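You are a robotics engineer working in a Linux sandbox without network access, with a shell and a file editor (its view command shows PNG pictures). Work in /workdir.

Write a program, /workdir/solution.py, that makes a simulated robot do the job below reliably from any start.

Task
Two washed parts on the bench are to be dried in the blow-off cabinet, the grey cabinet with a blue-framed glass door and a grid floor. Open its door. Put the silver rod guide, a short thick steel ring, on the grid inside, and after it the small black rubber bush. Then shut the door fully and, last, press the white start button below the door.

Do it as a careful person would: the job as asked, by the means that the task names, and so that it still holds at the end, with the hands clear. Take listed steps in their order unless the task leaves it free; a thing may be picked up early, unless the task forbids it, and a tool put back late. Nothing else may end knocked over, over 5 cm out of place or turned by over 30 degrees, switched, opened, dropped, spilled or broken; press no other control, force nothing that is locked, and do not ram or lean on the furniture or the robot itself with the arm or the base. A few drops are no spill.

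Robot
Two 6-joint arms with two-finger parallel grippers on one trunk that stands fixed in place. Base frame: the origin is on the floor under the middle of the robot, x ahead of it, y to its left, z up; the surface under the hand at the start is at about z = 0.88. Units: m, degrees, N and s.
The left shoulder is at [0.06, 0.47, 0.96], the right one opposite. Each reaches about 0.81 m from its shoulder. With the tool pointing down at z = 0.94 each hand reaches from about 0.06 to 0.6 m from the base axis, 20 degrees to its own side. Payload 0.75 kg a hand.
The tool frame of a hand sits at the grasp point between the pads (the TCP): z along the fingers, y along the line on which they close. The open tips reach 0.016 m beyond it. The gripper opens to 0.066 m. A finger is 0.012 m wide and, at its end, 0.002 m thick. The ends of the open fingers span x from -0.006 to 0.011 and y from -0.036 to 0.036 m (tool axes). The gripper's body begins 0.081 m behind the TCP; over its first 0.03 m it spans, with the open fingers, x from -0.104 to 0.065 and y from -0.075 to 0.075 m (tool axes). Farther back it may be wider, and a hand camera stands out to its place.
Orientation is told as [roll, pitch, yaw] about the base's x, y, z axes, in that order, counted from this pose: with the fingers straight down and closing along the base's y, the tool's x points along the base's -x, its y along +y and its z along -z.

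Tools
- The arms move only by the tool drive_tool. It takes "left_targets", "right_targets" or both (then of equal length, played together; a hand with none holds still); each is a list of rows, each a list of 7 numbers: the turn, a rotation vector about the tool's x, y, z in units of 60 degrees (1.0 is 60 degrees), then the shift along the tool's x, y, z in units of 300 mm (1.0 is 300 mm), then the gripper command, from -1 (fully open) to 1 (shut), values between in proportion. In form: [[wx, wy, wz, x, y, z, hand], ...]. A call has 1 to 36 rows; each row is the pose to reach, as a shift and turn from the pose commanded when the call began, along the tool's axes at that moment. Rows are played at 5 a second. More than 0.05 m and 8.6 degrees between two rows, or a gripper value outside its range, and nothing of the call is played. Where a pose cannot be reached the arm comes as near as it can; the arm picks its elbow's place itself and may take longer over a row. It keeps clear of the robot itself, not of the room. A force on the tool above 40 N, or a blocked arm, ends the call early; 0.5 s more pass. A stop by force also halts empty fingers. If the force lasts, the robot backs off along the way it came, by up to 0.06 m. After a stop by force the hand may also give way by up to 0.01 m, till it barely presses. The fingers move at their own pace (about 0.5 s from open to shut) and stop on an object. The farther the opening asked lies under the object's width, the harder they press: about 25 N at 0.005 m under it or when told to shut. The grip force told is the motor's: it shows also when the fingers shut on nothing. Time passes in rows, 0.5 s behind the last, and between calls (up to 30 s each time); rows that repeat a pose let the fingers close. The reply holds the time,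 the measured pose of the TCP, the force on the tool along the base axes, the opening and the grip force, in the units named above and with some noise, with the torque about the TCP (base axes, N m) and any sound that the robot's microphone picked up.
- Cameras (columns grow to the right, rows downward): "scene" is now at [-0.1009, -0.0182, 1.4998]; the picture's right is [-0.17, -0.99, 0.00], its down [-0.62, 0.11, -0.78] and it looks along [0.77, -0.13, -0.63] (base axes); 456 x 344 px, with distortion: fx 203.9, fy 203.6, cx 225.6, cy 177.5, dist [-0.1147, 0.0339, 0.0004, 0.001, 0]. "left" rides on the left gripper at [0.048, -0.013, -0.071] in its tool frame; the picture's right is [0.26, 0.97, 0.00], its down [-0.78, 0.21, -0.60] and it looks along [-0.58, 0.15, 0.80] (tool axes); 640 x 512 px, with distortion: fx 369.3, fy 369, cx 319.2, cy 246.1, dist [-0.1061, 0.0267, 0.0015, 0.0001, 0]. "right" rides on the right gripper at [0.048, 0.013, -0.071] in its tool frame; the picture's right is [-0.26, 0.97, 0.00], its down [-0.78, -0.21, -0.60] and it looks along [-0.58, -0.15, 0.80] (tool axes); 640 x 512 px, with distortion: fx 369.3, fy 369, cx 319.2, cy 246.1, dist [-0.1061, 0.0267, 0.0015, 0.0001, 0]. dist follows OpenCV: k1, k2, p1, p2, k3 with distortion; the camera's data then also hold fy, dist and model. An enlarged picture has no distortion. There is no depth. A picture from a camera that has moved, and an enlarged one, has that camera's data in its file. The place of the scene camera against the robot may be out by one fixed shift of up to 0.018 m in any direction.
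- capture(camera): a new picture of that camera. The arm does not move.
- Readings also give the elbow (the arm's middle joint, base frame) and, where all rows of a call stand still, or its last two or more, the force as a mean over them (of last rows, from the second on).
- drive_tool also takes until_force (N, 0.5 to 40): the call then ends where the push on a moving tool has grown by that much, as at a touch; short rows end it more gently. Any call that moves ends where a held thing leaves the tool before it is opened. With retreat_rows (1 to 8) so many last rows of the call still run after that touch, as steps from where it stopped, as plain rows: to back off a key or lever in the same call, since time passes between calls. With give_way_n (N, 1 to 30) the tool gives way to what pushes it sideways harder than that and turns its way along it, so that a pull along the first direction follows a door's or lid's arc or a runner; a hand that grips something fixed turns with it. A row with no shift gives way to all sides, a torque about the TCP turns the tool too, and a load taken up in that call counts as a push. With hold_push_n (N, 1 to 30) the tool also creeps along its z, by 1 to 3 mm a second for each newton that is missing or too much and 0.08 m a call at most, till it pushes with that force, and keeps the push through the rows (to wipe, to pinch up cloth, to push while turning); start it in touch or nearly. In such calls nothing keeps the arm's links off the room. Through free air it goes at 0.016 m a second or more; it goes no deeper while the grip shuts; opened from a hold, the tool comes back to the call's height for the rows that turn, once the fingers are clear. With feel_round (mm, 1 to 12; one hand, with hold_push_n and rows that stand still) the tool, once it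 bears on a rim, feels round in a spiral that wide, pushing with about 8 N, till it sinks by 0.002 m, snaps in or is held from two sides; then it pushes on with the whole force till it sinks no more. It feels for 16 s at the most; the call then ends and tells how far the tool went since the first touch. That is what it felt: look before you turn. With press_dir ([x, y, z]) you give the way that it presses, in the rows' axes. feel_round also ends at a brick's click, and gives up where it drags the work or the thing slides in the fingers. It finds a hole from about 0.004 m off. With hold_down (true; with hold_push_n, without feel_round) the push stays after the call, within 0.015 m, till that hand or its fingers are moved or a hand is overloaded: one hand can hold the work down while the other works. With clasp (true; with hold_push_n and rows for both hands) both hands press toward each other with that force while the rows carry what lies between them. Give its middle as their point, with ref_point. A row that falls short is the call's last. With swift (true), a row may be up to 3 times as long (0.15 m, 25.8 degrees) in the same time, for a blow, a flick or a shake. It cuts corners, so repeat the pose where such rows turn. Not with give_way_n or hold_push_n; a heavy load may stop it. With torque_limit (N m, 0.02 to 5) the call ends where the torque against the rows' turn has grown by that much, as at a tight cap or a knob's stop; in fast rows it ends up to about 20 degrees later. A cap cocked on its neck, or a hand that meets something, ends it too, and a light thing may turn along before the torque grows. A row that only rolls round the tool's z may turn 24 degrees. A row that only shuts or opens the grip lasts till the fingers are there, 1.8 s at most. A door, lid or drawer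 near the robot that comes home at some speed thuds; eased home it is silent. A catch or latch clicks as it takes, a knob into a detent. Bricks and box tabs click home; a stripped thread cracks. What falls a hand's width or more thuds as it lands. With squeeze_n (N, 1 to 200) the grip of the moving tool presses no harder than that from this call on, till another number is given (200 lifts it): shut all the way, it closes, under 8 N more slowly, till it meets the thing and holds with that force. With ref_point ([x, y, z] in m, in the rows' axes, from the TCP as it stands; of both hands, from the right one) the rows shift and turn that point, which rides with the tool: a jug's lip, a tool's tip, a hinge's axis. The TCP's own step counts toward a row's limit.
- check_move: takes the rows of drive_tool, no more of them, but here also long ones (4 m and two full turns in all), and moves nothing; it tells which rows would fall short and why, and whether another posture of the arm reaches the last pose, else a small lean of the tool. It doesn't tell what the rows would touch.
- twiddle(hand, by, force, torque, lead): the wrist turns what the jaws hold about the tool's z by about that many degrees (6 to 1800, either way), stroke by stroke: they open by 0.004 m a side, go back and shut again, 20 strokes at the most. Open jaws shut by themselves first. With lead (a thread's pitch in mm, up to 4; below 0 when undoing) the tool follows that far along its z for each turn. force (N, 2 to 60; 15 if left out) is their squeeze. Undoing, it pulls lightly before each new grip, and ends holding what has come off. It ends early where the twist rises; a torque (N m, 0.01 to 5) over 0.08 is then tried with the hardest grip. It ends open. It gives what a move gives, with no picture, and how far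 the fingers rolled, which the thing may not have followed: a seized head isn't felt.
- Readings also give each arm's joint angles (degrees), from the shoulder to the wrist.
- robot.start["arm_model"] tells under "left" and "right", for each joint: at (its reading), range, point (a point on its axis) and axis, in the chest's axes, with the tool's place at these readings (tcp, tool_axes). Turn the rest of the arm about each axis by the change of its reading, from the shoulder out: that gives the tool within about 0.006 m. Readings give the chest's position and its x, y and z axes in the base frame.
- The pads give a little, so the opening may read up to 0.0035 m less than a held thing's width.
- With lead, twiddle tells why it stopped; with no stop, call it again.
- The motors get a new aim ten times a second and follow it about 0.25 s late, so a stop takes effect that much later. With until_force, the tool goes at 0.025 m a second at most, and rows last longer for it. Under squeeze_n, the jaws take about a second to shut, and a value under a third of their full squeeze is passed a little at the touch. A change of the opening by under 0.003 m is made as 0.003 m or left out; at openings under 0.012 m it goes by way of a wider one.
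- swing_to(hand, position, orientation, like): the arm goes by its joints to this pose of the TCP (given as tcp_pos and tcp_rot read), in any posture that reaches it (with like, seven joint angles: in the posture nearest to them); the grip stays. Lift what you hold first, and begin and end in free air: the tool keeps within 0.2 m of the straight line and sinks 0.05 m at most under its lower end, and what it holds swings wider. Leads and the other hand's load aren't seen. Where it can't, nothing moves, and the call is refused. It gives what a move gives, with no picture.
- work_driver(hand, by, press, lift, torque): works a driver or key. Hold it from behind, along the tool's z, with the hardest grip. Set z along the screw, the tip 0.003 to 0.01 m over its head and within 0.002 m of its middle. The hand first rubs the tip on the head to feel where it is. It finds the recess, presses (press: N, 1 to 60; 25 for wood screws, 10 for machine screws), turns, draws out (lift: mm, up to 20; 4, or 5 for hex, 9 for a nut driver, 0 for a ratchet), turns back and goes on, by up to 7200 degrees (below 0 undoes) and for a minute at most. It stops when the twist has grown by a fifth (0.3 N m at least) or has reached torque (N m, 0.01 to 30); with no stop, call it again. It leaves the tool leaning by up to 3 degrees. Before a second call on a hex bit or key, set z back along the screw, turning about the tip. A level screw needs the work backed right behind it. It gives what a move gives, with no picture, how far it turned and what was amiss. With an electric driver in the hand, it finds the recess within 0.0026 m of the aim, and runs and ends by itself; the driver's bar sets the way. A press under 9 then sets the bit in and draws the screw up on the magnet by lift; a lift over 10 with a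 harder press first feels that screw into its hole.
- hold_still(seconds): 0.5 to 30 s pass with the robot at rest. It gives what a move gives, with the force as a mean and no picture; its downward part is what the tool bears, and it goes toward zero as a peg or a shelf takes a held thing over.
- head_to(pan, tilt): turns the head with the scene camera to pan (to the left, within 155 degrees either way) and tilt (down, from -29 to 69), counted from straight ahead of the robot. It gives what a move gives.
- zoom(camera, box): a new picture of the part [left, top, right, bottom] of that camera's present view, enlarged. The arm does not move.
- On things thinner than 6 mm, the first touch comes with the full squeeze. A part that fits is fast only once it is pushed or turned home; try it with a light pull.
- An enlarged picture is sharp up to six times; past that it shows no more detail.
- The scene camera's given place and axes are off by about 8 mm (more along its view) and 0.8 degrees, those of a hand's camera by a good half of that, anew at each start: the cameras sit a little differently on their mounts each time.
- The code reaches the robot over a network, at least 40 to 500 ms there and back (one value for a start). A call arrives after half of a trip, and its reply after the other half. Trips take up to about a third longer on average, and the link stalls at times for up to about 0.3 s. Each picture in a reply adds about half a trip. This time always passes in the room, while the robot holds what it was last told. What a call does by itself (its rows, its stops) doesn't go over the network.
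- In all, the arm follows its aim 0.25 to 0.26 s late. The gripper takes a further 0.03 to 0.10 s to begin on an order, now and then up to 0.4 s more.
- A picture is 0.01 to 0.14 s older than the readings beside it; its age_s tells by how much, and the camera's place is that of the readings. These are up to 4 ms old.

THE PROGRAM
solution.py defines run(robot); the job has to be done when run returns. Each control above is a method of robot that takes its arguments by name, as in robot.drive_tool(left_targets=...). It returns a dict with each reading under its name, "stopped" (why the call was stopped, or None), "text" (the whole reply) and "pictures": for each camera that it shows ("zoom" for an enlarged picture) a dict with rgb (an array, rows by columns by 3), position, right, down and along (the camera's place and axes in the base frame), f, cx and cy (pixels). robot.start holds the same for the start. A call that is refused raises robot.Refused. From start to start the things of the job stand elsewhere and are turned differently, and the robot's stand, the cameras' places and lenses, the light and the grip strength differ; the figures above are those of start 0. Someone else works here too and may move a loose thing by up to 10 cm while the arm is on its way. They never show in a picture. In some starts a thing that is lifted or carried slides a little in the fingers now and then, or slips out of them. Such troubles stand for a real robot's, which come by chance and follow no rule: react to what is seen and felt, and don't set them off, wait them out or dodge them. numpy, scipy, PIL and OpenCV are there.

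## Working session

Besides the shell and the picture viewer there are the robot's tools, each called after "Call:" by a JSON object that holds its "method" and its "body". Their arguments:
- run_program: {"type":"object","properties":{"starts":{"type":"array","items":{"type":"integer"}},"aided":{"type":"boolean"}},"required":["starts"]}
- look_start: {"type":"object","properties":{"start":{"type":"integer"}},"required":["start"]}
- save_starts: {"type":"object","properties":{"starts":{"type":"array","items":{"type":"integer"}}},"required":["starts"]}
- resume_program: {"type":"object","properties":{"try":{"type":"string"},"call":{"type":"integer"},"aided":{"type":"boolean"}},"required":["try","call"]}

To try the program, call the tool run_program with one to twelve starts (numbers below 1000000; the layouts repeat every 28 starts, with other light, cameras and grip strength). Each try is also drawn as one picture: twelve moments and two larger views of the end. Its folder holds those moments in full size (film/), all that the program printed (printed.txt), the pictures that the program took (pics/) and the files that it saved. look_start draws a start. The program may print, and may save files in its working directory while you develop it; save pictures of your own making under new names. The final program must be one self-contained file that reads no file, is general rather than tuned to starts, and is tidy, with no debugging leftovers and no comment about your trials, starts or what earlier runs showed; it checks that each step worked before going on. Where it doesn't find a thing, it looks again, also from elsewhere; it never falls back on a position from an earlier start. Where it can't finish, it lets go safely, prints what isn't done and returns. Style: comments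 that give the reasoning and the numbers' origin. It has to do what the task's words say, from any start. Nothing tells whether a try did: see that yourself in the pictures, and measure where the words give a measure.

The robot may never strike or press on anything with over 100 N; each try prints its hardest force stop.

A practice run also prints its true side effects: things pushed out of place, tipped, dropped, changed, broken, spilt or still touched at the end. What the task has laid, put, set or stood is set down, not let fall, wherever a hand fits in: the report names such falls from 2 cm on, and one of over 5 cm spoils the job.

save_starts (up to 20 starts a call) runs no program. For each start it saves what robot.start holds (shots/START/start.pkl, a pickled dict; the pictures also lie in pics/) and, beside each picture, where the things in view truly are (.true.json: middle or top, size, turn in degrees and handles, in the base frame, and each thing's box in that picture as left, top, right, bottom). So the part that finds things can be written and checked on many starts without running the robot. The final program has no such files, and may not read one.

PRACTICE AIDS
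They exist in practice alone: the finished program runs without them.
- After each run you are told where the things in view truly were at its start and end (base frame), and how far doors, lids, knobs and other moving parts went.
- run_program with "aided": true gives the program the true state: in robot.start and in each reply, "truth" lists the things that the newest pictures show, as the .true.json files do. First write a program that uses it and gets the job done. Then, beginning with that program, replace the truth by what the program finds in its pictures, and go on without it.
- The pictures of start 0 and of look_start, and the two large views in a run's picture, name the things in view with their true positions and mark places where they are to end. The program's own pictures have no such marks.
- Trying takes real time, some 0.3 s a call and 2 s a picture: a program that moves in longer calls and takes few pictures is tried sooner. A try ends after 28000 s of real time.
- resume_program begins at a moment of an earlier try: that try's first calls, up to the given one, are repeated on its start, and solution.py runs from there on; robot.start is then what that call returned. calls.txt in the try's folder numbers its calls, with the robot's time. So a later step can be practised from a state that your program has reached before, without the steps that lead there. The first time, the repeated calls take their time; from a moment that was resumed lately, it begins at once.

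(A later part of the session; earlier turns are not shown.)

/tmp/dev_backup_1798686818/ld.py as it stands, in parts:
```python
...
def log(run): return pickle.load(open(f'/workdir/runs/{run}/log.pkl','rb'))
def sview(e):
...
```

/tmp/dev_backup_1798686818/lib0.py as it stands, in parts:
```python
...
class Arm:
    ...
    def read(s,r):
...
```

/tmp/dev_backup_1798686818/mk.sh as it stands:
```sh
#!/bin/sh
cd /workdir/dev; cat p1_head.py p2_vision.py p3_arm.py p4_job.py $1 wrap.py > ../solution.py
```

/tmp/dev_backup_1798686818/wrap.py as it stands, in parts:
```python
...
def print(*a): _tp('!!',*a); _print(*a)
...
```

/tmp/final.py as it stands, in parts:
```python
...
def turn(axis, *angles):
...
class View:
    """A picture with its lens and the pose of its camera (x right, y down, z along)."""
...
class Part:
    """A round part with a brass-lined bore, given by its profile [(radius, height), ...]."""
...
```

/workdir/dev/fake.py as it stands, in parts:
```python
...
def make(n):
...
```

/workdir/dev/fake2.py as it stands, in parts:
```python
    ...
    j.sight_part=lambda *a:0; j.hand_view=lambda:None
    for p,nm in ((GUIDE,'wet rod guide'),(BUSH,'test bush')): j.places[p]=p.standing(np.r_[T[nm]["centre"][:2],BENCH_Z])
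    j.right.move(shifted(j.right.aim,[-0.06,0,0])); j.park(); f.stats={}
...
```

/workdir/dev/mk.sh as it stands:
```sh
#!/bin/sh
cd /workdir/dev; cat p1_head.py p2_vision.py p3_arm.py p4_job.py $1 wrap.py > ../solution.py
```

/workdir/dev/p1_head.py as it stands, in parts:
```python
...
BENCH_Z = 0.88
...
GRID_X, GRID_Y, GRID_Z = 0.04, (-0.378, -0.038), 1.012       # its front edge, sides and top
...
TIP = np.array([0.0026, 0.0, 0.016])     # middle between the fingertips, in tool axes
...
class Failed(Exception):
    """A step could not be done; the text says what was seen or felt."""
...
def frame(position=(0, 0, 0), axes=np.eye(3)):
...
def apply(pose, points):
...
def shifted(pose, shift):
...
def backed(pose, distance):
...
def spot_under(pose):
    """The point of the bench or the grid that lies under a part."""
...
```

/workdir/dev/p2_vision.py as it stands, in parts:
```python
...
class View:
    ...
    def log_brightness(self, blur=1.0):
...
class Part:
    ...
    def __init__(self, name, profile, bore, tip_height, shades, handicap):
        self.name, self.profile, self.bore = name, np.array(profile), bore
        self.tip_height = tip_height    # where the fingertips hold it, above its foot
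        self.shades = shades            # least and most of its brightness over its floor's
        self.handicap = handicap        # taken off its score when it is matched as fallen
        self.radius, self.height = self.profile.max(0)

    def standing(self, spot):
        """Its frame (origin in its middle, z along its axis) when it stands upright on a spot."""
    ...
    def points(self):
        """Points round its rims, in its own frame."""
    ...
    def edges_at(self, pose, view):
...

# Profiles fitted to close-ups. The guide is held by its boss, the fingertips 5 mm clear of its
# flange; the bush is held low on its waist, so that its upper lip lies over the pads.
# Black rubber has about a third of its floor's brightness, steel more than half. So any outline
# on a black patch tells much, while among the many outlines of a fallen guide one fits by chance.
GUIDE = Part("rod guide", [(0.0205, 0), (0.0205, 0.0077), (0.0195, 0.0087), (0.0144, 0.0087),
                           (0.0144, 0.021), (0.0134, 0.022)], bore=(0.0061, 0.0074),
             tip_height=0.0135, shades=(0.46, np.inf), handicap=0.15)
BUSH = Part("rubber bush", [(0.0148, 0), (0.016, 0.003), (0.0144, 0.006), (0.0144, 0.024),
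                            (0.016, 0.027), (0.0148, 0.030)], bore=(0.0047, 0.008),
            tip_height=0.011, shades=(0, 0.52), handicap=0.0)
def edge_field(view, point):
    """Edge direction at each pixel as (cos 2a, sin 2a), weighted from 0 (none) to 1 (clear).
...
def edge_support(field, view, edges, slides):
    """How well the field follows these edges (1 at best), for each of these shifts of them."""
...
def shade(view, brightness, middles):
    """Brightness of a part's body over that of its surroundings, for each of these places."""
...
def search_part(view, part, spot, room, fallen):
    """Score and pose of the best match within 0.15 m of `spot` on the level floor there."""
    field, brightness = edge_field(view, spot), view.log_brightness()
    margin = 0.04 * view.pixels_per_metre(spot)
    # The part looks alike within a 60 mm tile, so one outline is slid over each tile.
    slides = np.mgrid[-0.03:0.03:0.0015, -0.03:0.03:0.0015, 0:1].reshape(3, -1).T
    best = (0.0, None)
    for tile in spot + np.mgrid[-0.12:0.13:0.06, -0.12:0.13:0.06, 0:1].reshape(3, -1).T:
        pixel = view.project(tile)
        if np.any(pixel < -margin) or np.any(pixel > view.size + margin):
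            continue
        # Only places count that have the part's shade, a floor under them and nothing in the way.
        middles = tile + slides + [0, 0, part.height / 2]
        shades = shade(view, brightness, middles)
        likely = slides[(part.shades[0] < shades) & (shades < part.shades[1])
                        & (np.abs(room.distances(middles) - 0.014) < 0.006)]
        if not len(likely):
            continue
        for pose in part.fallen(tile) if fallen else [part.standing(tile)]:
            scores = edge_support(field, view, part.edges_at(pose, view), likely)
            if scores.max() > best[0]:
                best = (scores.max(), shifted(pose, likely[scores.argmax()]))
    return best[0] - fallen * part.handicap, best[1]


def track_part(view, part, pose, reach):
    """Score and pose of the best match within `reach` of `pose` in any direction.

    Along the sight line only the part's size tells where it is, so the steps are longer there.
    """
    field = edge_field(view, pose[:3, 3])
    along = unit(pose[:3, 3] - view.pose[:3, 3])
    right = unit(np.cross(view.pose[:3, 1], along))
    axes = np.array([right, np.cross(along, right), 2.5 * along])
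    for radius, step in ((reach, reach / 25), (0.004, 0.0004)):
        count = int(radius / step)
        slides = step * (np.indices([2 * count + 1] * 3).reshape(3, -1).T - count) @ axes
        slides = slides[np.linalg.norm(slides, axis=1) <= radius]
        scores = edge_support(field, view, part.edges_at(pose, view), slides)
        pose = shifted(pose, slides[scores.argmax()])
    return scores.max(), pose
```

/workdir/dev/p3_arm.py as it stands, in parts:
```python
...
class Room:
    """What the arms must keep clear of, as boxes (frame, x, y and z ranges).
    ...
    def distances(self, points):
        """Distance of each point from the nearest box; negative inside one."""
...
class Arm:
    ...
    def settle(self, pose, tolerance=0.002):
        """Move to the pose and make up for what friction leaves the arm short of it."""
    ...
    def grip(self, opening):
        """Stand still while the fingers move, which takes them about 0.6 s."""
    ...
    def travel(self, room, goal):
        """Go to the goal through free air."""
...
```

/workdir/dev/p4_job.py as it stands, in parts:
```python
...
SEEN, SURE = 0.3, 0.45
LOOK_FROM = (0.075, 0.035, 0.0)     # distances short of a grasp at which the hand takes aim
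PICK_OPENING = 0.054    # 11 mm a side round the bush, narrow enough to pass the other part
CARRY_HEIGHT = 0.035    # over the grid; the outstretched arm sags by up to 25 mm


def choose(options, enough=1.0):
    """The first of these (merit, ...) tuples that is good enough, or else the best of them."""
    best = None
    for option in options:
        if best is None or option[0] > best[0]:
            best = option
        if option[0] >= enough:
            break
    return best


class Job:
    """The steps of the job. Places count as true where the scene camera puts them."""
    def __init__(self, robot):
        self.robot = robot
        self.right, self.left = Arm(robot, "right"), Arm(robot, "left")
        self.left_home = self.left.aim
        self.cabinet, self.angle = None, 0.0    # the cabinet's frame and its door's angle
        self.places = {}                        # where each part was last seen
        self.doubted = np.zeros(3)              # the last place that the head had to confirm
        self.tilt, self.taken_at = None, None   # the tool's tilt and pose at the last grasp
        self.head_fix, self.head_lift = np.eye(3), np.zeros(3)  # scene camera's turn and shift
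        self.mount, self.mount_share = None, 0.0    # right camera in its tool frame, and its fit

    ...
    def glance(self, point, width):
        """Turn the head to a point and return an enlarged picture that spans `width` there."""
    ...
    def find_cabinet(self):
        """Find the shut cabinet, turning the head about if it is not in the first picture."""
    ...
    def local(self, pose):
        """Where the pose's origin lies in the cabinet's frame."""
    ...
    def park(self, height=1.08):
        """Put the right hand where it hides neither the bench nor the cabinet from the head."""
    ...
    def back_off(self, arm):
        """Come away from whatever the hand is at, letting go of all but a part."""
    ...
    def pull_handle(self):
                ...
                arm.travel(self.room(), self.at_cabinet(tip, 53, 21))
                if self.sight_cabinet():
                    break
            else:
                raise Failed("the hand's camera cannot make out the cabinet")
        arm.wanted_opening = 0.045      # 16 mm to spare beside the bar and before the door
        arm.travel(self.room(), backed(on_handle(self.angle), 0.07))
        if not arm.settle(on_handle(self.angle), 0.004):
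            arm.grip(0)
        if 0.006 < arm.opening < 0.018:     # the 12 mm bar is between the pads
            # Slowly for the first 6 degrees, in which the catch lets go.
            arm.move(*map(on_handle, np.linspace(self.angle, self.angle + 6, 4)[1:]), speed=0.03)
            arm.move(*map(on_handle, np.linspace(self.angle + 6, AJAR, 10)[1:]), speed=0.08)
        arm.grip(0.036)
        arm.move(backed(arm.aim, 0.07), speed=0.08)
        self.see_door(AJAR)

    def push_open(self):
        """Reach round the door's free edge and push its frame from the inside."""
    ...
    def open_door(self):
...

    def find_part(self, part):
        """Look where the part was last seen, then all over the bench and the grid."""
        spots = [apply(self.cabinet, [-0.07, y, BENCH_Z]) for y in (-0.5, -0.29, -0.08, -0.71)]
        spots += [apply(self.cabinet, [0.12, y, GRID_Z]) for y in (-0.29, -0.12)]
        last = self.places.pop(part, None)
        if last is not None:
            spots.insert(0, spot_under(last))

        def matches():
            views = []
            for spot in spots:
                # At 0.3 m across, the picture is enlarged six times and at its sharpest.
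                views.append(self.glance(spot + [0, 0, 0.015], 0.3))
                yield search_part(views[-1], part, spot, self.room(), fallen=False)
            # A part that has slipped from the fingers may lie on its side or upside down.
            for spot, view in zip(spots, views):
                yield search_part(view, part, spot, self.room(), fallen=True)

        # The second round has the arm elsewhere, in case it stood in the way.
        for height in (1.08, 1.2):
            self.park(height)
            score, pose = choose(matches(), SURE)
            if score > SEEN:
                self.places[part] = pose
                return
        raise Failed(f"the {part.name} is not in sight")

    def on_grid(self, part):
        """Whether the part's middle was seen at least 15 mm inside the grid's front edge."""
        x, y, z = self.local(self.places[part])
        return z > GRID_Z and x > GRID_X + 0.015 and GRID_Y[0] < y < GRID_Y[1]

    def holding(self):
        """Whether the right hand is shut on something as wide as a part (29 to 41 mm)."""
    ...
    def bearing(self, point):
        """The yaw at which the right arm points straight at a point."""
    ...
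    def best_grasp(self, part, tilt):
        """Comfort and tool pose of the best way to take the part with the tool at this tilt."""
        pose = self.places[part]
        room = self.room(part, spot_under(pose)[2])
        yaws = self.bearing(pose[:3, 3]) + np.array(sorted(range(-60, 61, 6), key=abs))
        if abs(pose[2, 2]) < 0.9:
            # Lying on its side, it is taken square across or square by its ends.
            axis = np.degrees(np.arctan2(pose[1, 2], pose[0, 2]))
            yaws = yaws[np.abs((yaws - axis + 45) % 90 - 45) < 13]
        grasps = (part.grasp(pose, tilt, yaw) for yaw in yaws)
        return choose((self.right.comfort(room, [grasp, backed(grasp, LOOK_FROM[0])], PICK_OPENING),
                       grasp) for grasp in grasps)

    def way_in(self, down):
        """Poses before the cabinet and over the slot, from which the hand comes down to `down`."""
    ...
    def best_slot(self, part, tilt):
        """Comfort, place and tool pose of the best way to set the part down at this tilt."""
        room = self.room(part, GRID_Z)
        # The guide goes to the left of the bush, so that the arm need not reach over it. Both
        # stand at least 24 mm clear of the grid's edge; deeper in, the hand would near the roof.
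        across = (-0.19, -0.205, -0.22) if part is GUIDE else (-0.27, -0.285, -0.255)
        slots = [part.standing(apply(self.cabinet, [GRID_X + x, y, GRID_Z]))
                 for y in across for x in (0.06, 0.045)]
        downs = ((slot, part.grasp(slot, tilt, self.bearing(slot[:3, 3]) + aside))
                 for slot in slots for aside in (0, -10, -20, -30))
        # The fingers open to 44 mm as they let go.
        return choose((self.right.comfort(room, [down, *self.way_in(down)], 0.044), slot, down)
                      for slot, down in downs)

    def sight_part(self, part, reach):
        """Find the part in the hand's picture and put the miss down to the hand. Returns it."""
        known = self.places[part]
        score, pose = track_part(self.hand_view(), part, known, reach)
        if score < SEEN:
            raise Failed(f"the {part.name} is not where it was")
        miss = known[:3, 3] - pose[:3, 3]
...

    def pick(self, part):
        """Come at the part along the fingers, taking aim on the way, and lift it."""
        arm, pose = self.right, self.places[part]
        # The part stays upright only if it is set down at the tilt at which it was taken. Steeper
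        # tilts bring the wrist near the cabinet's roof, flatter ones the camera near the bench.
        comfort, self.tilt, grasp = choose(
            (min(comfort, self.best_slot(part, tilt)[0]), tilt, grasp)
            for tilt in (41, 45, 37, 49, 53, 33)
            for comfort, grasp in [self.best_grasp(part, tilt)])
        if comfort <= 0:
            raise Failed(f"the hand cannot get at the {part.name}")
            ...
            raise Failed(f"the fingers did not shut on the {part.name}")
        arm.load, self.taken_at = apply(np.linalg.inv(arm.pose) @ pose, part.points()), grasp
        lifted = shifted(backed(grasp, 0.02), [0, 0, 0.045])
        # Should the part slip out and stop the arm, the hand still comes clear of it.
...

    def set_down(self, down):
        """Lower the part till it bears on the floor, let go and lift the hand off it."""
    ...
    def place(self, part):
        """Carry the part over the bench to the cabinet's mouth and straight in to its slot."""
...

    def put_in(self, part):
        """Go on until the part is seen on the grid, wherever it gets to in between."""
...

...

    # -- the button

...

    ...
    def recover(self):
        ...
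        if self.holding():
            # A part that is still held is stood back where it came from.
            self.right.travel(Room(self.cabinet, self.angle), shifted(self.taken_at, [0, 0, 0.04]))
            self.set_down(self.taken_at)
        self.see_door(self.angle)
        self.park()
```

```bash
cd /workdir/dev; mkdir -p v017; cp p1_head.py p2_vision.py p3_arm.py p4_job.py p5_run.py v017/; python3 fake2.py > /tmp/before.txt 2>&1 &
cd /workdir/dev; wait; cat > /tmp/ed.py <<'E'
def sub(f,a,b):
    t=open(f).read(); assert t.count(a)==1,(f,a,t.count(a)); open(f,'w').write(t.replace(a,b))
V='/workdir/dev/p2_vision.py'; J='/workdir/dev/p4_job.py'
sub(V,"# taken off its score when it is matched as fallen","# taken off its score when it is matched on its side")
sub(V,'''# Profiles fitted to close-ups. The guide is held by its boss, the fingertips 5 mm clear of its
# flange; the bush is held low on its waist, so that its upper lip lies over the pads.
# Black rubber has about a third of its floor's brightness, steel more than half. So any outline
# on a black patch tells much, while among the many outlines of a fallen guide one fits by chance.
''','''# Profiles fitted to close-ups. The guide is held by its boss, the fingertips' lower corner 3 mm
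# clear of its flange; the bush is held low on its waist, so that its upper lip lies over the pads.
# Black rubber has about a third of its floor's brightness, steel more than half. So any outline
# on a black patch tells much, while among the many outlines of a lying guide one fits by chance.
''')
sub(V,"tip_height=0.0135,","tip_height=0.015,")
sub(V,'''            if scores.max() > best[0]:
                best = (scores.max(), shifted(pose, likely[scores.argmax()]))
    return best[0] - fallen * part.handicap, best[1]
''','''            score = scores.max() - part.handicap * (abs(pose[2, 2]) < 0.9)
            if score > best[0]:
                best = (score, shifted(pose, likely[scores.argmax()]))
    return best
''')
sub(V,'''    field = edge_field(view, pose[:3, 3])
    along''','''    field, brightness = edge_field(view, pose[:3, 3]), view.log_brightness()
    along''')
sub(V,'''        scores = edge_support(field, view, part.edges_at(pose, view), slides)
        pose = shifted''','''        # The two parts' outlines are much alike, but from close by the rubber has under half of
        # its surroundings' brightness and the steel over three quarters.
        black = shade(view, brightness, pose[:3, 3] + slides) < 0.62
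        scores = edge_support(field, view, part.edges_at(pose, view), slides)
        scores[black != (part is BUSH)] = 0
        pose = shifted''')
sub(J,"self.tilt, self.taken_at = None, None   # the tool's tilt and pose at the last grasp",
      "self.held, self.tilt = None, None       # the part last taken, and the tool's tilt at that")
t=open(J).read()
a=t.index("    def find_part(self, part):"); b=t.index("    def on_grid(self")
t=t[:a]+'''    def find_part(self, part, last):
        """Look at the part's last pose, if any, then all over bench and grid. True if found."""
        spots = [apply(self.cabinet, [-0.07, y, BENCH_Z]) for y in (-0.5, -0.29, -0.08, -0.71)]
        spots += [apply(self.cabinet, [0.12, y, GRID_Z]) for y in (-0.29, -0.12)]
        if last is not None:
            spots.insert(0, spot_under(last))

        def matches():
            views = []
            for spot in spots:
                # At 0.3 m across, the picture is enlarged six times and at its sharpest.
                views.append(self.glance(spot + [0, 0, 0.015], 0.3))
                yield search_part(views[-1], part, spot, self.room(), fallen=False)
            # A part that has slipped from the fingers may lie on its side or upside down.
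            for spot, view in zip(spots, views):
                yield search_part(view, part, spot, self.room(), fallen=True)

        score, pose = choose(matches(), SURE)
        if score > SEEN:
            self.places[part] = pose
        return score > SEEN

    def find_parts(self):
        """Find both parts anew, as handling one may have shifted the other."""
        # The second round has the arm elsewhere, in case it stood in the way.
        for height in (1.08, 1.2):
            self.park(height)
            last, self.places = self.places, {}
            missing = [part for part in (BUSH, GUIDE) if not self.find_part(part, last.get(part))]
            if not missing:
                return
        raise Failed(f"the {missing[0].name} is not in sight")

'''+t[b:]
open(J,'w').write(t)
sub(J,'''        grasps = (part.grasp(pose, tilt, yaw) for yaw in yaws)
        return choose((self.right.comfort(room, [grasp, backed(grasp, LOOK_FROM[0])], PICK_OPENING),
                       grasp) for grasp in grasps)
''','''
        def rated(grasp):
            # The camera looks in low from behind the fingers, so its sight line needs room too.
            sight = np.linspace((grasp @ self.mount)[:3, 3], pose[:3, 3], 10)
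            comfort = self.right.comfort(room, [grasp, backed(grasp, LOOK_FROM[0])], PICK_OPENING)
            return min(comfort, room.distances(sight).min() / 0.025), grasp

        return choose(rated(part.grasp(pose, tilt, yaw)) for yaw in yaws)
''')
sub(J,'''    def sight_part(self, part, reach):
''','''    def best_tilt(self, part):
        """Comfort, tilt and grasp with which the part can best be both taken and set down.

        It stays upright only if the tilt is the same for both. Steeper tilts bring the wrist near
        the cabinet's roof, flatter ones the camera near the bench.
        """
        return choose((min(comfort, self.best_slot(part, tilt)[0]), tilt, grasp)
                      for tilt in (41, 45, 37, 49, 53, 33)
                      for comfort, grasp in [self.best_grasp(part, tilt)])

    def crowded(self):
        """Whether the bush stands so close to the guide that the hand has under 5 mm to spare."""
        apart = np.linalg.norm(self.places[GUIDE][:3, 3] - self.places[BUSH][:3, 3])
        return apart < 0.08 and self.best_tilt(GUIDE)[0] < 0.2

    def sight_part(self, part, reach):
''')
sub(J,'''        # The part stays upright only if it is set down at the tilt at which it was taken. Steeper
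        # tilts bring the wrist near the cabinet's roof, flatter ones the camera near the bench.
        comfort, self.tilt, grasp = choose(
            (min(comfort, self.best_slot(part, tilt)[0]), tilt, grasp)
            for tilt in (41, 45, 37, 49, 53, 33)
            for comfort, grasp in [self.best_grasp(part, tilt)])
''','''        comfort, self.tilt, grasp = self.best_tilt(part)
''')
sub(J,'''        arm.grip(0)
        if not self.holding():
''','''        arm.grip(0)
        if pose[2, 2] > 0.9 and arm.opening > 0.034:
            # Upright, both parts are 29 mm wide where they are held. More than that is the rim of
            # the guide's flange, a poor hold: the hand is lower than it seems.
            arm.grip(PICK_OPENING)
            arm.error[2] -= 0.004
            arm.settle(grasp)
            arm.grip(0)
        if not self.holding():
''')
sub(J,"        arm.load, self.taken_at = apply(np.linalg.inv(arm.pose) @ pose, part.points()), grasp\n",
      "        self.held, arm.load = part, apply(np.linalg.inv(arm.pose) @ pose, part.points())\n")
t=open(J).read()
a=t.index("    def put_in(self, part):"); b=t.index("    # -- the button")
t=t[:a]+'''    def set_aside(self, part):
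        """Stand the part on the bench again, a hand's width from the other one."""
        arm, room = self.right, self.room(part, BENCH_Z)
        others = [pose[:3, 3] for other, pose in self.places.items() if other is not part]
        spots = (apply(self.cabinet, [-0.08, y, BENCH_Z]) for y in (-0.33, -0.46, -0.2, -0.55))
        downs = (part.grasp(part.standing(spot), self.tilt, self.bearing(spot) + aside)
                 for spot in spots for aside in (0, -20, 20)
                 if all(np.linalg.norm(spot - other) > 0.11 for other in others))
        _, down = choose((arm.comfort(room, [down], 0.044), down) for down in downs)
        arm.travel(self.room(part), shifted(down, [0, 0, CARRY_HEIGHT]))
        self.places[part] = part.standing(spot_under(down @ frame(TIP)))
        self.set_down(down)

    def load_cabinet(self):
        """Go on until both parts are seen on the grid, wherever they get to in between."""
        for _ in range(14):
            if not self.holding():
                self.right.load = np.zeros((0, 3))
                self.find_parts()
                if self.on_grid(GUIDE) and self.on_grid(BUSH):
                    return
            try:
                if not self.holding():
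                    self.pick(BUSH if self.on_grid(GUIDE) or self.crowded() else GUIDE)
                if not self.holding():
                    raise Failed(f"the {self.held.name} slipped out as it was lifted")
                # The bush goes in only after the guide; before that it is just moved out of the way.
                if self.held is GUIDE or self.on_grid(GUIDE):
                    self.place(self.held)
                else:
                    self.set_aside(BUSH)
            except Failed as trouble:
                print(f"Trying again: {trouble}.")
                self.back_off(self.right)
        raise Failed("the parts do not get onto the grid")

'''+t[b:]
open(J,'w').write(t)
sub(J,'''            # A part that is still held is stood back where it came from.
            self.right.travel(Room(self.cabinet, self.angle), shifted(self.taken_at, [0, 0, 0.04]))
            self.set_down(self.taken_at)
''','''            self.set_aside(self.held)
''')
E
python3 /tmp/ed.py; awk 'length>100{print FILENAME": "FNR}' p[1-5]_*.py; cat fake.py | head -70
```

```text
p4_job.py: 505
# kinematic stand-in: checks reach and clearance of the planned moves offline
import pickle,json,sys,time
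exec(''.join(open(f).read() for f in ('p1_head.py','p2_vision.py','p3_arm.py','p4_job.py')))
np.set_printoptions(precision=3,suppress=True,linewidth=200)
class Fake:
    class Refused(Exception): pass
    def __init__(s,n):
        s.start=pickle.load(open(f'/workdir/shots/{n}/start.pkl','rb')); s.r=dict(s.start); s.stats={}
    def drive_tool(s,**kw):
        k='left' if 'left_targets' in kw else 'right'; a=getattr(s.job,k); prev=a.command
        fr=sys._getframe(1); names=[]
        while fr and len(names)<4: names.append(fr.f_code.co_name); fr=fr.f_back
        key='<'.join(names[1:3])+':'+str(sys._getframe(3).f_lineno if names[2] in('settle',) else sys._getframe(2).f_lineno)
        for row in kw[k+'_targets']:
            row=np.array(row); c=a.command@frame(row[3:6]*.3,rotvec(row[:3]*60)); d=difference(c,prev); prev=c
            assert np.linalg.norm(d[:3])<=.05 and np.linalg.norm(d[3:])<=8.6,(key,d)
            q=a.posture(c); e=a.ease(q); cl=a.clearance(s.job.room(getattr(s,"held",None) or sys._getframe(3).f_locals.get("part") if names[2]=="place" else None),q) if q is not None and names[1]=='travel' else a.clearance(s.job.room(sys._getframe(3).f_locals.get('part'),GRID_Z),q) if q is not None and names[1:3]==['move','place'] else 1
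            st=s.stats.setdefault(key,[99,1,0,None]); st[2]+=1; st[1]=min(st[1],cl)
            if e<st[0]: st[0]=e; st[3]=q
        rpy=Rotation.from_matrix(c[:3,:3]@np.diag([-1,1,-1])).as_euler('xyz',degrees=True)
        s.r=dict(s.r,**{k+'_tcp_pos':c[:3,3],k+'_tcp_rot':rpy,k+'_opening':max((1-row[6])*.033,s.hold)}); return s.r
def make(n):
    T={t['name']:t for c in('scene','right') for t in json.load(open(f'/workdir/shots/{n}/pics/000_{c}.true.json'))['things']}
    f=Fake(n); f.hold=0; j=Job(f); f.job=j; j.cabinet=frame([*T['blow-off cabinet door']['pivot'][:2],0])
    j.sight_cabinet=lambda *a:True
    def see(e): j.angle=e; return e
    j.see_door=see
    return f,j,T
if __name__=='__main__':
  for n in map(int,sys.argv[1:]):
    f,j,T=make(n); t=time.time(); f.hold=.012; j.pull_handle(); f.hold=0; j.push_open(); j.shut_door(); print('start',n,j.cabinet[:2,3],round(time.time()-t,1))
    for k,(e,c,r,q) in f.stats.items():
        if e<15 or c<.022 or r>30: print('  ',k,'ease',round(e),'clear',round(c,3),'rows',r,q if q is None else q.round())
```

```bash
cd /workdir/dev; cat > /tmp/ed2.py <<'E'
def sub(f,a,b):
    t=open(f).read(); assert t.count(a)==1,(f,a,t.count(a)); open(f,'w').write(t.replace(a,b))
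J='/workdir/dev/p4_job.py'
sub(J,'''                if not self.holding():
                    raise Failed(f"the {self.held.name} slipped out as it was lifted")
                # The bush goes in only after the guide; before that it is just moved out of the way.
                if self.held is GUIDE or self.on_grid(GUIDE):
''','''                if not self.holding():
                    print(f"Trying again: the {self.held.name} slipped out as it was lifted.")
                # The bush goes in only after the guide; till then it is just moved out of the way.
                elif self.held is GUIDE or self.on_grid(GUIDE):
''')
sub(J,'''        downs = (part.grasp(part.standing(spot), self.tilt, self.bearing(spot) + aside)
                 for spot in spots for aside in (0, -20, 20)
                 if all(np.linalg.norm(spot - other) > 0.11 for other in others))
        _, down = choose((arm.comfort(room, [down], 0.044), down) for down in downs)
        arm.travel(self.room(part), shifted(down, [0, 0, CARRY_HEIGHT]))
        self.places[part] = part.standing(spot_under(down @ frame(TIP)))
''','''        slots = (part.standing(spot) for spot in spots
                 if all(np.linalg.norm(spot - other) > 0.11 for other in others))
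        downs = ((slot, part.grasp(slot, self.tilt, self.bearing(slot[:3, 3]) + aside))
                 for slot in slots for aside in (0, -20, 20))
        _, slot, down = choose((arm.comfort(room, [down], RELEASE_OPENING), slot, down)
                               for slot, down in downs)
        arm.travel(self.room(part), shifted(down, [0, 0, CARRY_HEIGHT]))
        self.places[part] = slot
''')
sub(J,'''        # The fingers open to 44 mm as they let go.
        return choose((self.right.comfort(room, [down, *self.way_in(down)], 0.044), slot, down)
                      for slot, down in downs)
''','''        return choose((self.right.comfort(room, [down, *self.way_in(down)], RELEASE_OPENING),
                       slot, down) for slot, down in downs)
''')
sub(J,'''CARRY_HEIGHT = 0.035 ''','''RELEASE_OPENING = 0.044     # about what the fingers open to as they let go of a part
CARRY_HEIGHT = 0.035 ''')
t=open(J).read()
a=t.index("PICK_OPENING = "); b=t.index("\n\n\ndef choose")
t=t[:a]+'''PICK_OPENING = 0.054        # 11 mm a side round the bush, narrow enough to pass the other part
RELEASE_OPENING = 0.044     # about what the fingers open to as they let go of a part
CARRY_HEIGHT = 0.035        # over the grid; the outstretched arm sags by up to 25 mm'''+t[b:]
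open(J,'w').write(t)
F='/workdir/dev/fake.py'
sub(F,"    j.sight_cabinet=lambda *a:True\n","    j.sight_cabinet=lambda *a:True\n    j.mount=np.linalg.inv(j.right.read)@View(f.start['pictures']['right']).pose\n")
E
python3 /tmp/ed2.py; awk 'length>100{print FILENAME": "FNR}' p[1-5]_*.py
python3 fake2.py > /tmp/after.txt 2>&1; diff <(grep ^start /tmp/before.txt | sed 's/ [0-9.]*$//; s/ mindx [-0-9.]*//g' | cut -c1-170) <(grep ^start /tmp/after.txt| sed 's/ [0-9.]*$//; s/ mindx [-0-9.]*//g' | cut -c1-170) | grep '^>' | wc -l; paste -d'|' <(grep ^start /tmp/before.txt | grep -oE 'start [0-9]+|t[0-9]+ g[-0-9.]+ y[-0-9]+ s[-0-9.]+' | paste - - -) <(grep ^start /tmp/after.txt | grep -oE ' t[0-9]+ g[-0-9.]+ y[-0-9]+ s[-0-9.]+' | paste - -); grep -c FAILED /tmp/after.txt
```

```text
28
start 0	t41 g1.02 y-43 s1.20	t41 g1.05 y17 s1.13| t41 g1.03 y-43 s1.20	 t41 g1.05 y17 s1.13
start 1	t45 g0.55 y-34 s1.11	t41 g0.45 y21 s0.65| t45 g0.55 y-34 s1.10	 t41 g0.45 y21 s0.65
start 2	t45 g1.01 y-24 s1.10	t53 g1.03 y29 s0.68| t45 g1.02 y-24 s1.09	 t53 g1.03 y29 s0.68
start 3	t45 g0.95 y-29 s1.16	t53 g1.00 y-3 s0.66| t45 g0.98 y-29 s1.15	 t53 g1.00 y-3 s0.66
start 4	t41 g1.04 y-7 s1.20	t45 g0.69 y9 s1.14| t41 g1.05 y-7 s1.20	 t41 g0.69 y9 s1.13
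start 5	t49 g0.82 y36 s1.05	t41 g1.10 y19 s1.18| t49 g0.81 y42 s1.03	 t49 g1.12 y19 s1.10
start 6	t41 g1.05 y73 s1.20	t41 g1.08 y-19 s1.19| t41 g1.06 y73 s1.20	 t41 g1.08 y-19 s1.19
start 7	t45 g0.21 y53 s1.12	t41 g1.02 y-6 s1.20| t45 g0.21 y53 s1.11	 t45 g1.06 y-12 s1.20
start 8	t41 g1.08 y-17 s1.03	t41 g1.08 y13 s1.12| t41 g1.08 y-17 s1.02	 t41 g1.08 y13 s1.12
start 9	t45 g1.12 y8 s1.10	t53 g1.03 y25 s0.68| t45 g1.13 y8 s1.09	 t53 g1.03 y25 s0.68
start 10	t45 g0.31 y-37 s1.11	t53 g1.04 y-13 s0.68| t49 g0.20 y-19 s1.04	 t49 g1.12 y-13 s1.10
start 11	t41 g1.03 y55 s1.20	t41 g1.02 y-24 s1.13| t41 g1.04 y55 s1.20	 t41 g1.02 y-24 s1.13
start 12	t41 g1.14 y-43 s1.20	t41 g1.08 y33 s1.18| t41 g1.00 y-37 s1.20	 t41 g1.08 y33 s1.18
start 13	t45 g0.80 y5 s1.11	t53 g1.20 y-3 s0.68| t45 g0.80 y5 s1.09	 t53 g1.20 y-3 s0.68
start 14	t45 g1.06 y21 s1.10	t53 g1.20 y35 s0.68| t45 g1.06 y21 s1.09	 t53 g1.20 y35 s0.68
start 15	t53 g1.02 y71 s1.20	t45 g1.16 y-13 s1.19| t53 g1.02 y71 s1.20	 t53 g1.07 y-13 s1.19
start 16	t45 g0.11 y20 s1.16	t53 g1.02 y18 s0.66| t45 g0.11 y20 s1.14	 t53 g1.02 y18 s0.66
start 17	t41 g1.11 y6 s1.12	t41 g1.08 y35 s1.04| t41 g1.11 y6 s1.11	 t41 g1.08 y35 s1.04
start 18	t41 g1.06 y-4 s1.20	t41 g1.08 y33 s1.18| t41 g1.08 y-4 s1.20	 t41 g1.08 y33 s1.18
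start 19	t33 g0.79 y-50 s1.03	t37 g1.03 y-21 s1.01| t53 g0.78 y70 s1.20	 t53 g1.07 y-33 s1.15
start 20	t41 g1.10 y-10 s1.20	t41 g1.08 y18 s1.13| t41 g1.11 y-10 s1.20	 t41 g1.08 y18 s1.13
start 21	t41 g1.09 y-15 s1.20	t37 g0.95 y-11 s1.03| t41 g1.10 y-15 s1.20	 t37 g0.95 y-11 s1.03
start 22	t45 g1.08 y41 s1.11	t53 g1.10 y1 s0.68| t45 g1.05 y-7 s1.09	 t53 g1.10 y1 s0.68
start 23	t49 g0.82 y8 s1.05	t41 g1.07 y17 s1.18| t45 g0.84 y2 s1.09	 t53 g1.17 y5 s0.68
start 24	t41 g1.00 y-37 s1.12	t41 g1.08 y20 s1.04| t41 g1.01 y-37 s1.11	 t41 g1.08 y20 s1.04
start 25	t37 g1.00 y-38 s1.02	t41 g1.08 y33 s1.01| t37 g1.01 y-38 s1.00	 t37 g1.17 y33 s1.04
start 26	t41 g1.10 y-55 s1.20	t41 g1.09 y12 s1.13| t41 g1.11 y-55 s1.20	 t41 g1.09 y12 s1.13
start 27	t45 g1.09 y-2 s1.11	t37 g0.62 y22 s0.64| t45 g1.09 y-2 s1.09	 t37 g0.62 y22 s0.64
0
```

```bash
cd /workdir/dev; cat > t42.py <<'E'
import sys
src=sys.argv[1]
exec(open('fake.py').read().split("if __name__")[0].replace("open(f).read()",f"open('{src}/'+f).read()"))
from multiprocessing import Pool
def one(n):
    f,j,T=make(n); j.angle=92
    for p,nm in ((GUIDE,'wet rod guide'),(BUSH,'test bush')): j.places[p]=p.standing(np.r_[T[nm]["centre"][:2],BENCH_Z])
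    yw=lambda P:np.degrees(np.arctan2(P[1,2],P[0,2])); out=f'{n:2d} d{np.linalg.norm(j.places[GUIDE][:2,3]-j.places[BUSH][:2,3]):.3f} {j.local(j.places[GUIDE])[:2]}'
    for p in (GUIDE,BUSH):
        c,t,g=choose((min(c,j.best_slot(p,t)[0]),t,g) for t in (41,45,37,49,53,33) for c,g in [j.best_grasp(p,t)])
        out+=f' t{t} c{c:.2f} y{yw(g):4.0f}'
        j.places[p]=j.best_slot(p,t)[1]
    return out
with Pool(4) as P: print('\n'.join(P.map(one,range(28))))
E
python3 t42.py v017 > /tmp/b.txt; python3 t42.py . > /tmp/c.txt; paste -d'|' /tmp/b.txt <(cut -d']' -f2 /tmp/c.txt)
```

```text
 0 d0.252 [-0.098 -0.569] t41 c1.02 y -43 t41 c1.05 y  17| t41 c1.03 y -43 t41 c1.05 y  17
 1 d0.120 [-0.038 -0.573] t45 c1.03 y -10 t41 c0.45 y  21| t45 c1.03 y -10 t41 c0.45 y  21
 2 d0.353 [-0.051 -0.627] t45 c1.01 y -24 t53 c0.68 y  29| t45 c1.02 y -24 t53 c0.68 y  29
 3 d0.143 [-0.063 -0.607] t45 c0.95 y -29 t53 c0.66 y  -3| t45 c0.98 y -29 t53 c0.66 y  -3
 4 d0.177 [-0.063 -0.461] t41 c1.04 y  -7 t45 c1.01 y  15| t41 c1.05 y  -7 t45 c1.01 y  15
 5 d0.102 [-0.023 -0.451] t49 c0.87 y  42 t41 c1.10 y  19| t49 c0.87 y  42 t41 c1.10 y  19
 6 d0.074 [-0.102 -0.485] t41 c1.05 y  73 t41 c1.08 y -19| t41 c1.06 y  73 t41 c1.08 y -19
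 7 d0.113 [-0.025 -0.413] t45 c0.53 y  35 t41 c1.02 y  -6| t45 c0.53 y  35 t41 c1.02 y  -6
 8 d0.162 [-0.04  -0.533] t41 c1.03 y -17 t41 c1.08 y  13| t41 c1.02 y -17 t41 c1.08 y  13
 9 d0.218 [-0.097 -0.426] t45 c1.10 y   8 t53 c0.68 y  25| t45 c1.09 y   8 t53 c0.68 y  25
10 d0.131 [-0.023 -0.549] t45 c0.62 y -13 t53 c0.68 y -13| t49 c0.67 y -13 t41 c1.05 y  -1
11 d0.090 [-0.139 -0.521] t41 c1.03 y  55 t41 c1.02 y -24| t41 c1.04 y  55 t41 c1.02 y -24
12 d0.213 [-0.104 -0.498] t41 c1.14 y -43 t41 c1.08 y  33| t41 c1.00 y -37 t41 c1.08 y  33
13 d0.134 [-0.02  -0.461] t45 c0.80 y   5 t53 c0.68 y  -3| t45 c0.80 y   5 t53 c0.68 y  -3
14 d0.122 [-0.077 -0.35 ] t45 c1.06 y  21 t53 c0.68 y  35| t45 c1.06 y  21 t53 c0.68 y  35
15 d0.087 [-0.058 -0.408] t53 c1.02 y  71 t41 c1.07 y  -7| t53 c1.02 y  71 t41 c1.07 y  -7
16 d0.225 [-0.027 -0.628] t45 c0.50 y  -4 t53 c0.66 y  18| t45 c0.50 y  -4 t53 c0.66 y  18
17 d0.209 [-0.027 -0.477] t41 c1.11 y   6 t41 c1.04 y  35| t41 c1.11 y   6 t41 c1.04 y  35
18 d0.197 [-0.038 -0.459] t41 c1.06 y  -4 t41 c1.08 y  33| t41 c1.08 y  -4 t41 c1.08 y  33
19 d0.072 [-0.084 -0.467] t33 c0.79 y -50 t41 c1.07 y -27| t53 c0.78 y  70 t41 c1.07 y -27
20 d0.120 [-0.12  -0.385] t41 c1.10 y -10 t41 c1.08 y  18| t41 c1.11 y -10 t41 c1.08 y  18
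21 d0.159 [-0.022 -0.51 ] t41 c1.09 y -15 t41 c1.08 y   7| t41 c1.10 y -15 t41 c1.08 y   7
22 d0.129 [-0.059 -0.519] t45 c1.08 y  41 t53 c0.68 y   1| t45 c1.05 y  -7 t53 c0.68 y   1
23 d0.111 [-0.013 -0.484] t49 c0.82 y   8 t41 c1.07 y  17| t45 c0.84 y   2 t53 c0.68 y   5
24 d0.186 [-0.081 -0.571] t41 c1.00 y -37 t41 c1.04 y  20| t41 c1.01 y -37 t41 c1.04 y  20
25 d0.189 [-0.132 -0.533] t37 c1.00 y -38 t41 c1.01 y  33| t37 c1.00 y -38 t41 c1.01 y  33
26 d0.243 [-0.117 -0.562] t41 c1.10 y -55 t41 c1.09 y  12| t41 c1.11 y -55 t41 c1.09 y  12
27 d0.093 [-0.032 -0.516] t45 c1.09 y  -2 t53 c0.68 y   4| t45 c1.09 y  -2 t53 c0.68 y   4
```

```bash
cd /workdir/dev; cat > t43.py <<'E'
exec(open('/workdir/dev/ld.py').read())
import glob,os,re
from multiprocessing import Pool
_f=Part.fallen; Part.fallen=lambda s,spot:_f(s,spot)[:1]
def one(d):
    L=pickle.load(open(d+'/log.pkl','rb')); t=open(d+'/trace.txt').read(); out=[]
    G=[np.array(r.split(),float) for r,s in re.findall(r'search_part rod guide rel \[([^\]]*)\] up \S+ .*?score (\S+)',t) if float(s)>.37]
    es=[e for e in L if 'matches' in e['who']]
    for e in es[:16]:
        v=sview(e); s=e['state']; cab=s['cabinet']; best=None
        for z in (BENCH_Z,GRID_Z):
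            o,a=v.pose[:3,3],v.pose[:3,2]; p=o+a*(z+.015-o[2])/a[2]; q=apply(np.linalg.inv(cab),p)
            if (z==GRID_Z)==(apply(np.linalg.inv(cab),o+a*(GRID_Z+.015-o[2])/a[2])[0]>0.03): spot=np.r_[p[:2],z]
        parts=[(BUSH,s['places']['rubber bush'])] if 'rubber bush' in s['places'] else []
        room=Room(cab,s['angle'],parts)
        su,pu=search_part(v,GUIDE,spot,room,False); sd,pd=search_part(v,GUIDE,spot,room,True)
        if pd is None: continue
        q=apply(np.linalg.inv(cab),pd[:3,3]); near=min(np.linalg.norm(q-g) for g in G)<0.02
        out.append((d[-3:],near,round(su,2),round(sd,2),q.round(3).tolist(),bool(parts)))
    return out
ds=sorted(glob.glob('/workdir/runs/01[67]*'))
with Pool(4) as p: R=sum(p.map(one,ds),[])
print('false',*sorted([r for r in R if not r[1]],key=lambda r:-r[3])[:8],sep='\n')
print('true upright: (upright, inverted)',sorted([(float(r[2]),float(r[3])) for r in R if r[1] and r[0]!='128'],key=lambda r:r[0]-r[1])[:10])
E
python3 t43.py
```

```text
false
('122', np.False_, np.float64(0.59), np.float64(0.41), [0.062, -0.214, 1.023], False)
('122', np.False_, np.float64(0.45), np.float64(0.4), [-0.117, -0.466, 0.891], False)
('119', np.False_, np.float64(0.48), np.float64(0.38), [-0.135, -0.421, 0.891], False)
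('132', np.False_, np.float64(0.46), np.float64(0.38), [-0.062, -0.28, 0.891], False)
('117', np.False_, np.float64(0.66), np.float64(0.37), [0.064, -0.219, 1.023], True)
('121', np.False_, np.float64(0.41), np.float64(0.35), [-0.046, -0.211, 0.891], False)
('127', np.False_, np.float64(0.39), np.float64(0.34), [-0.131, -0.382, 0.891], False)
('116', np.False_, np.float64(0.41), np.float64(0.33), [-0.039, -0.288, 0.891], False)
true upright: (upright, inverted) [(0.58, 0.53), (0.69, 0.64), (0.62, 0.56), (0.62, 0.54), (0.62, 0.54), (0.64, 0.56), (0.63, 0.55), (0.66, 0.58), (0.58, 0.49), (0.61, 0.52)]
```

```bash
cd /workdir/dev; cat > t44.py <<'E'
exec(open('fake.py').read().split("if __name__")[0])
from multiprocessing import Pool
def one(a):
    n,gx,gy,d=a; out=f'{n} guide {gx,gy} d{d}: '
    for ang in range(0,360,45):
        f,j,T=make(n); j.angle=92
        g=np.array([gx,gy,BENCH_Z]); b=g+d*turn('z',ang)[:,0]
        if b[0]>-0.02 or b[0]<-0.15: out+='   --    '; continue
        j.places={GUIDE:GUIDE.standing(apply(j.cabinet,g)),BUSH:BUSH.standing(apply(j.cabinet,b))}
        out+=f' {j.best_tilt(GUIDE)[0]:4.1f}/{j.best_tilt(BUSH)[0]:4.1f}'
    return out
with Pool(4) as P: print('\n'.join(P.map(one,[(n,gx,gy,d) for n in (16,19) for gx,gy in ((-0.05,-0.37),(-0.09,-0.52)) for d in (0.033,0.045,0.06)])))
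E
python3 t44.py
```

```text
16 guide (-0.05, -0.37) d0.033:    --      0.4/ 0.0  0.3/-0.1 -0.1/ 0.0 -0.1/ 0.3 -0.0/ 0.2 -0.0/ 0.2  0.3/-0.0
16 guide (-0.05, -0.37) d0.045:    --       --      0.4/ 0.0  0.1/ 0.4  0.1/ 0.7  0.2/ 0.6  0.0/ 0.4   --    
16 guide (-0.05, -0.37) d0.06:    --       --      0.8/ 0.3  0.4/ 0.7  0.3/ 1.0  0.5/ 1.1  0.5/ 0.8   --    
16 guide (-0.09, -0.52) d0.033:   0.6/ 0.1  0.4/ 0.1  0.5/ 0.1  0.0/ 0.2  0.0/ 0.3  0.0/ 0.2  0.0/ 0.3  0.4/-0.0
16 guide (-0.09, -0.52) d0.045:   0.9/ 0.3  0.9/ 0.3  0.7/ 0.3  0.3/ 0.6  0.1/ 0.7  0.2/ 0.6  0.1/ 0.6  0.9/ 0.1
16 guide (-0.09, -0.52) d0.06:   1.1/ 0.5  1.0/ 0.6  1.0/ 0.5  0.6/ 1.0  0.4/ 0.9  0.5/ 0.8  0.6/ 1.0  1.1/ 0.4
19 guide (-0.05, -0.37) d0.033:    --      0.4/ 0.1  0.3/-0.1 -0.0/ 0.2  0.0/ 0.3  0.0/ 0.2  0.0/ 0.1  0.4/-0.0
19 guide (-0.05, -0.37) d0.045:    --       --      0.5/ 0.0  0.2/ 0.6  0.2/ 0.7  0.3/ 0.6  0.1/ 0.4   --    
19 guide (-0.05, -0.37) d0.06:    --       --      0.9/ 0.4  0.4/ 1.1  0.5/ 1.0  0.6/ 1.0  0.7/ 0.8   --    
19 guide (-0.09, -0.52) d0.033:   0.5/ 0.1  0.4/ 0.1  0.2/ 0.0 -0.0/ 0.2 -0.0/ 0.3 -0.0/ 0.2  0.1/-0.0  0.4/-0.0
19 guide (-0.09, -0.52) d0.045:   0.9/ 0.3  0.9/ 0.3  0.4/ 0.1  0.2/ 0.6  0.2/ 0.6  0.3/ 0.6  0.4/ 0.1  0.9/ 0.3
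19 guide (-0.09, -0.52) d0.06:   1.0/ 0.5  1.1/ 0.6  1.0/ 0.6  0.5/ 1.1  0.5/ 0.7  0.6/ 1.1  0.9/ 0.6  1.1/ 0.4
```

```bash
cd /workdir/dev; python3 - <<'E'
def sub(f,a,b):
    t=open(f).read(); assert t.count(a)==1,(f,a,t.count(a)); open(f,'w').write(t.replace(a,b))
J='/workdir/dev/p4_job.py'
sub(J,'''        """Whether the bush stands so close to the guide that the hand has under 5 mm to spare."""
''','''        """Whether the bush leaves the hand under 8 mm at the guide, and is easier to get at."""
''')
sub(J,"self.best_tilt(GUIDE)[0] < 0.2","self.best_tilt(GUIDE)[0] < min(0.3, self.best_tilt(BUSH)[0])")
E
cat > e8.py <<'E'
def run(robot):
    # practice only: stand the bush right before the guide, then do the job
    job = Job(robot); job.find_cabinet(); job.open_door()
    job.find_parts(); arm=job.right
    g=job.places[GUIDE][:3,3]; yaw=job.bearing(g)
    spot=spot_under(job.places[GUIDE])-0.039*turn('z',yaw)[:,0]
    job.pick(BUSH)
    down=BUSH.grasp(BUSH.standing(spot),job.tilt,yaw)
    arm.travel(job.room(BUSH),shifted(down,[0,0,0.04])); job.places[BUSH]=BUSH.standing(spot); job.set_down(down)
    job.find_parts(); print('apart',np.linalg.norm(job.places[GUIDE][:2,3]-job.places[BUSH][:2,3]),job.best_tilt(GUIDE)[0],job.best_tilt(BUSH)[0],job.crowded())
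    job.load_cabinet(); print('loaded')
E
./mk.sh e8.py; awk 'length>100{print FILENAME": "FNR}' p[1-5]_*.py
```

```text
(no output)
```

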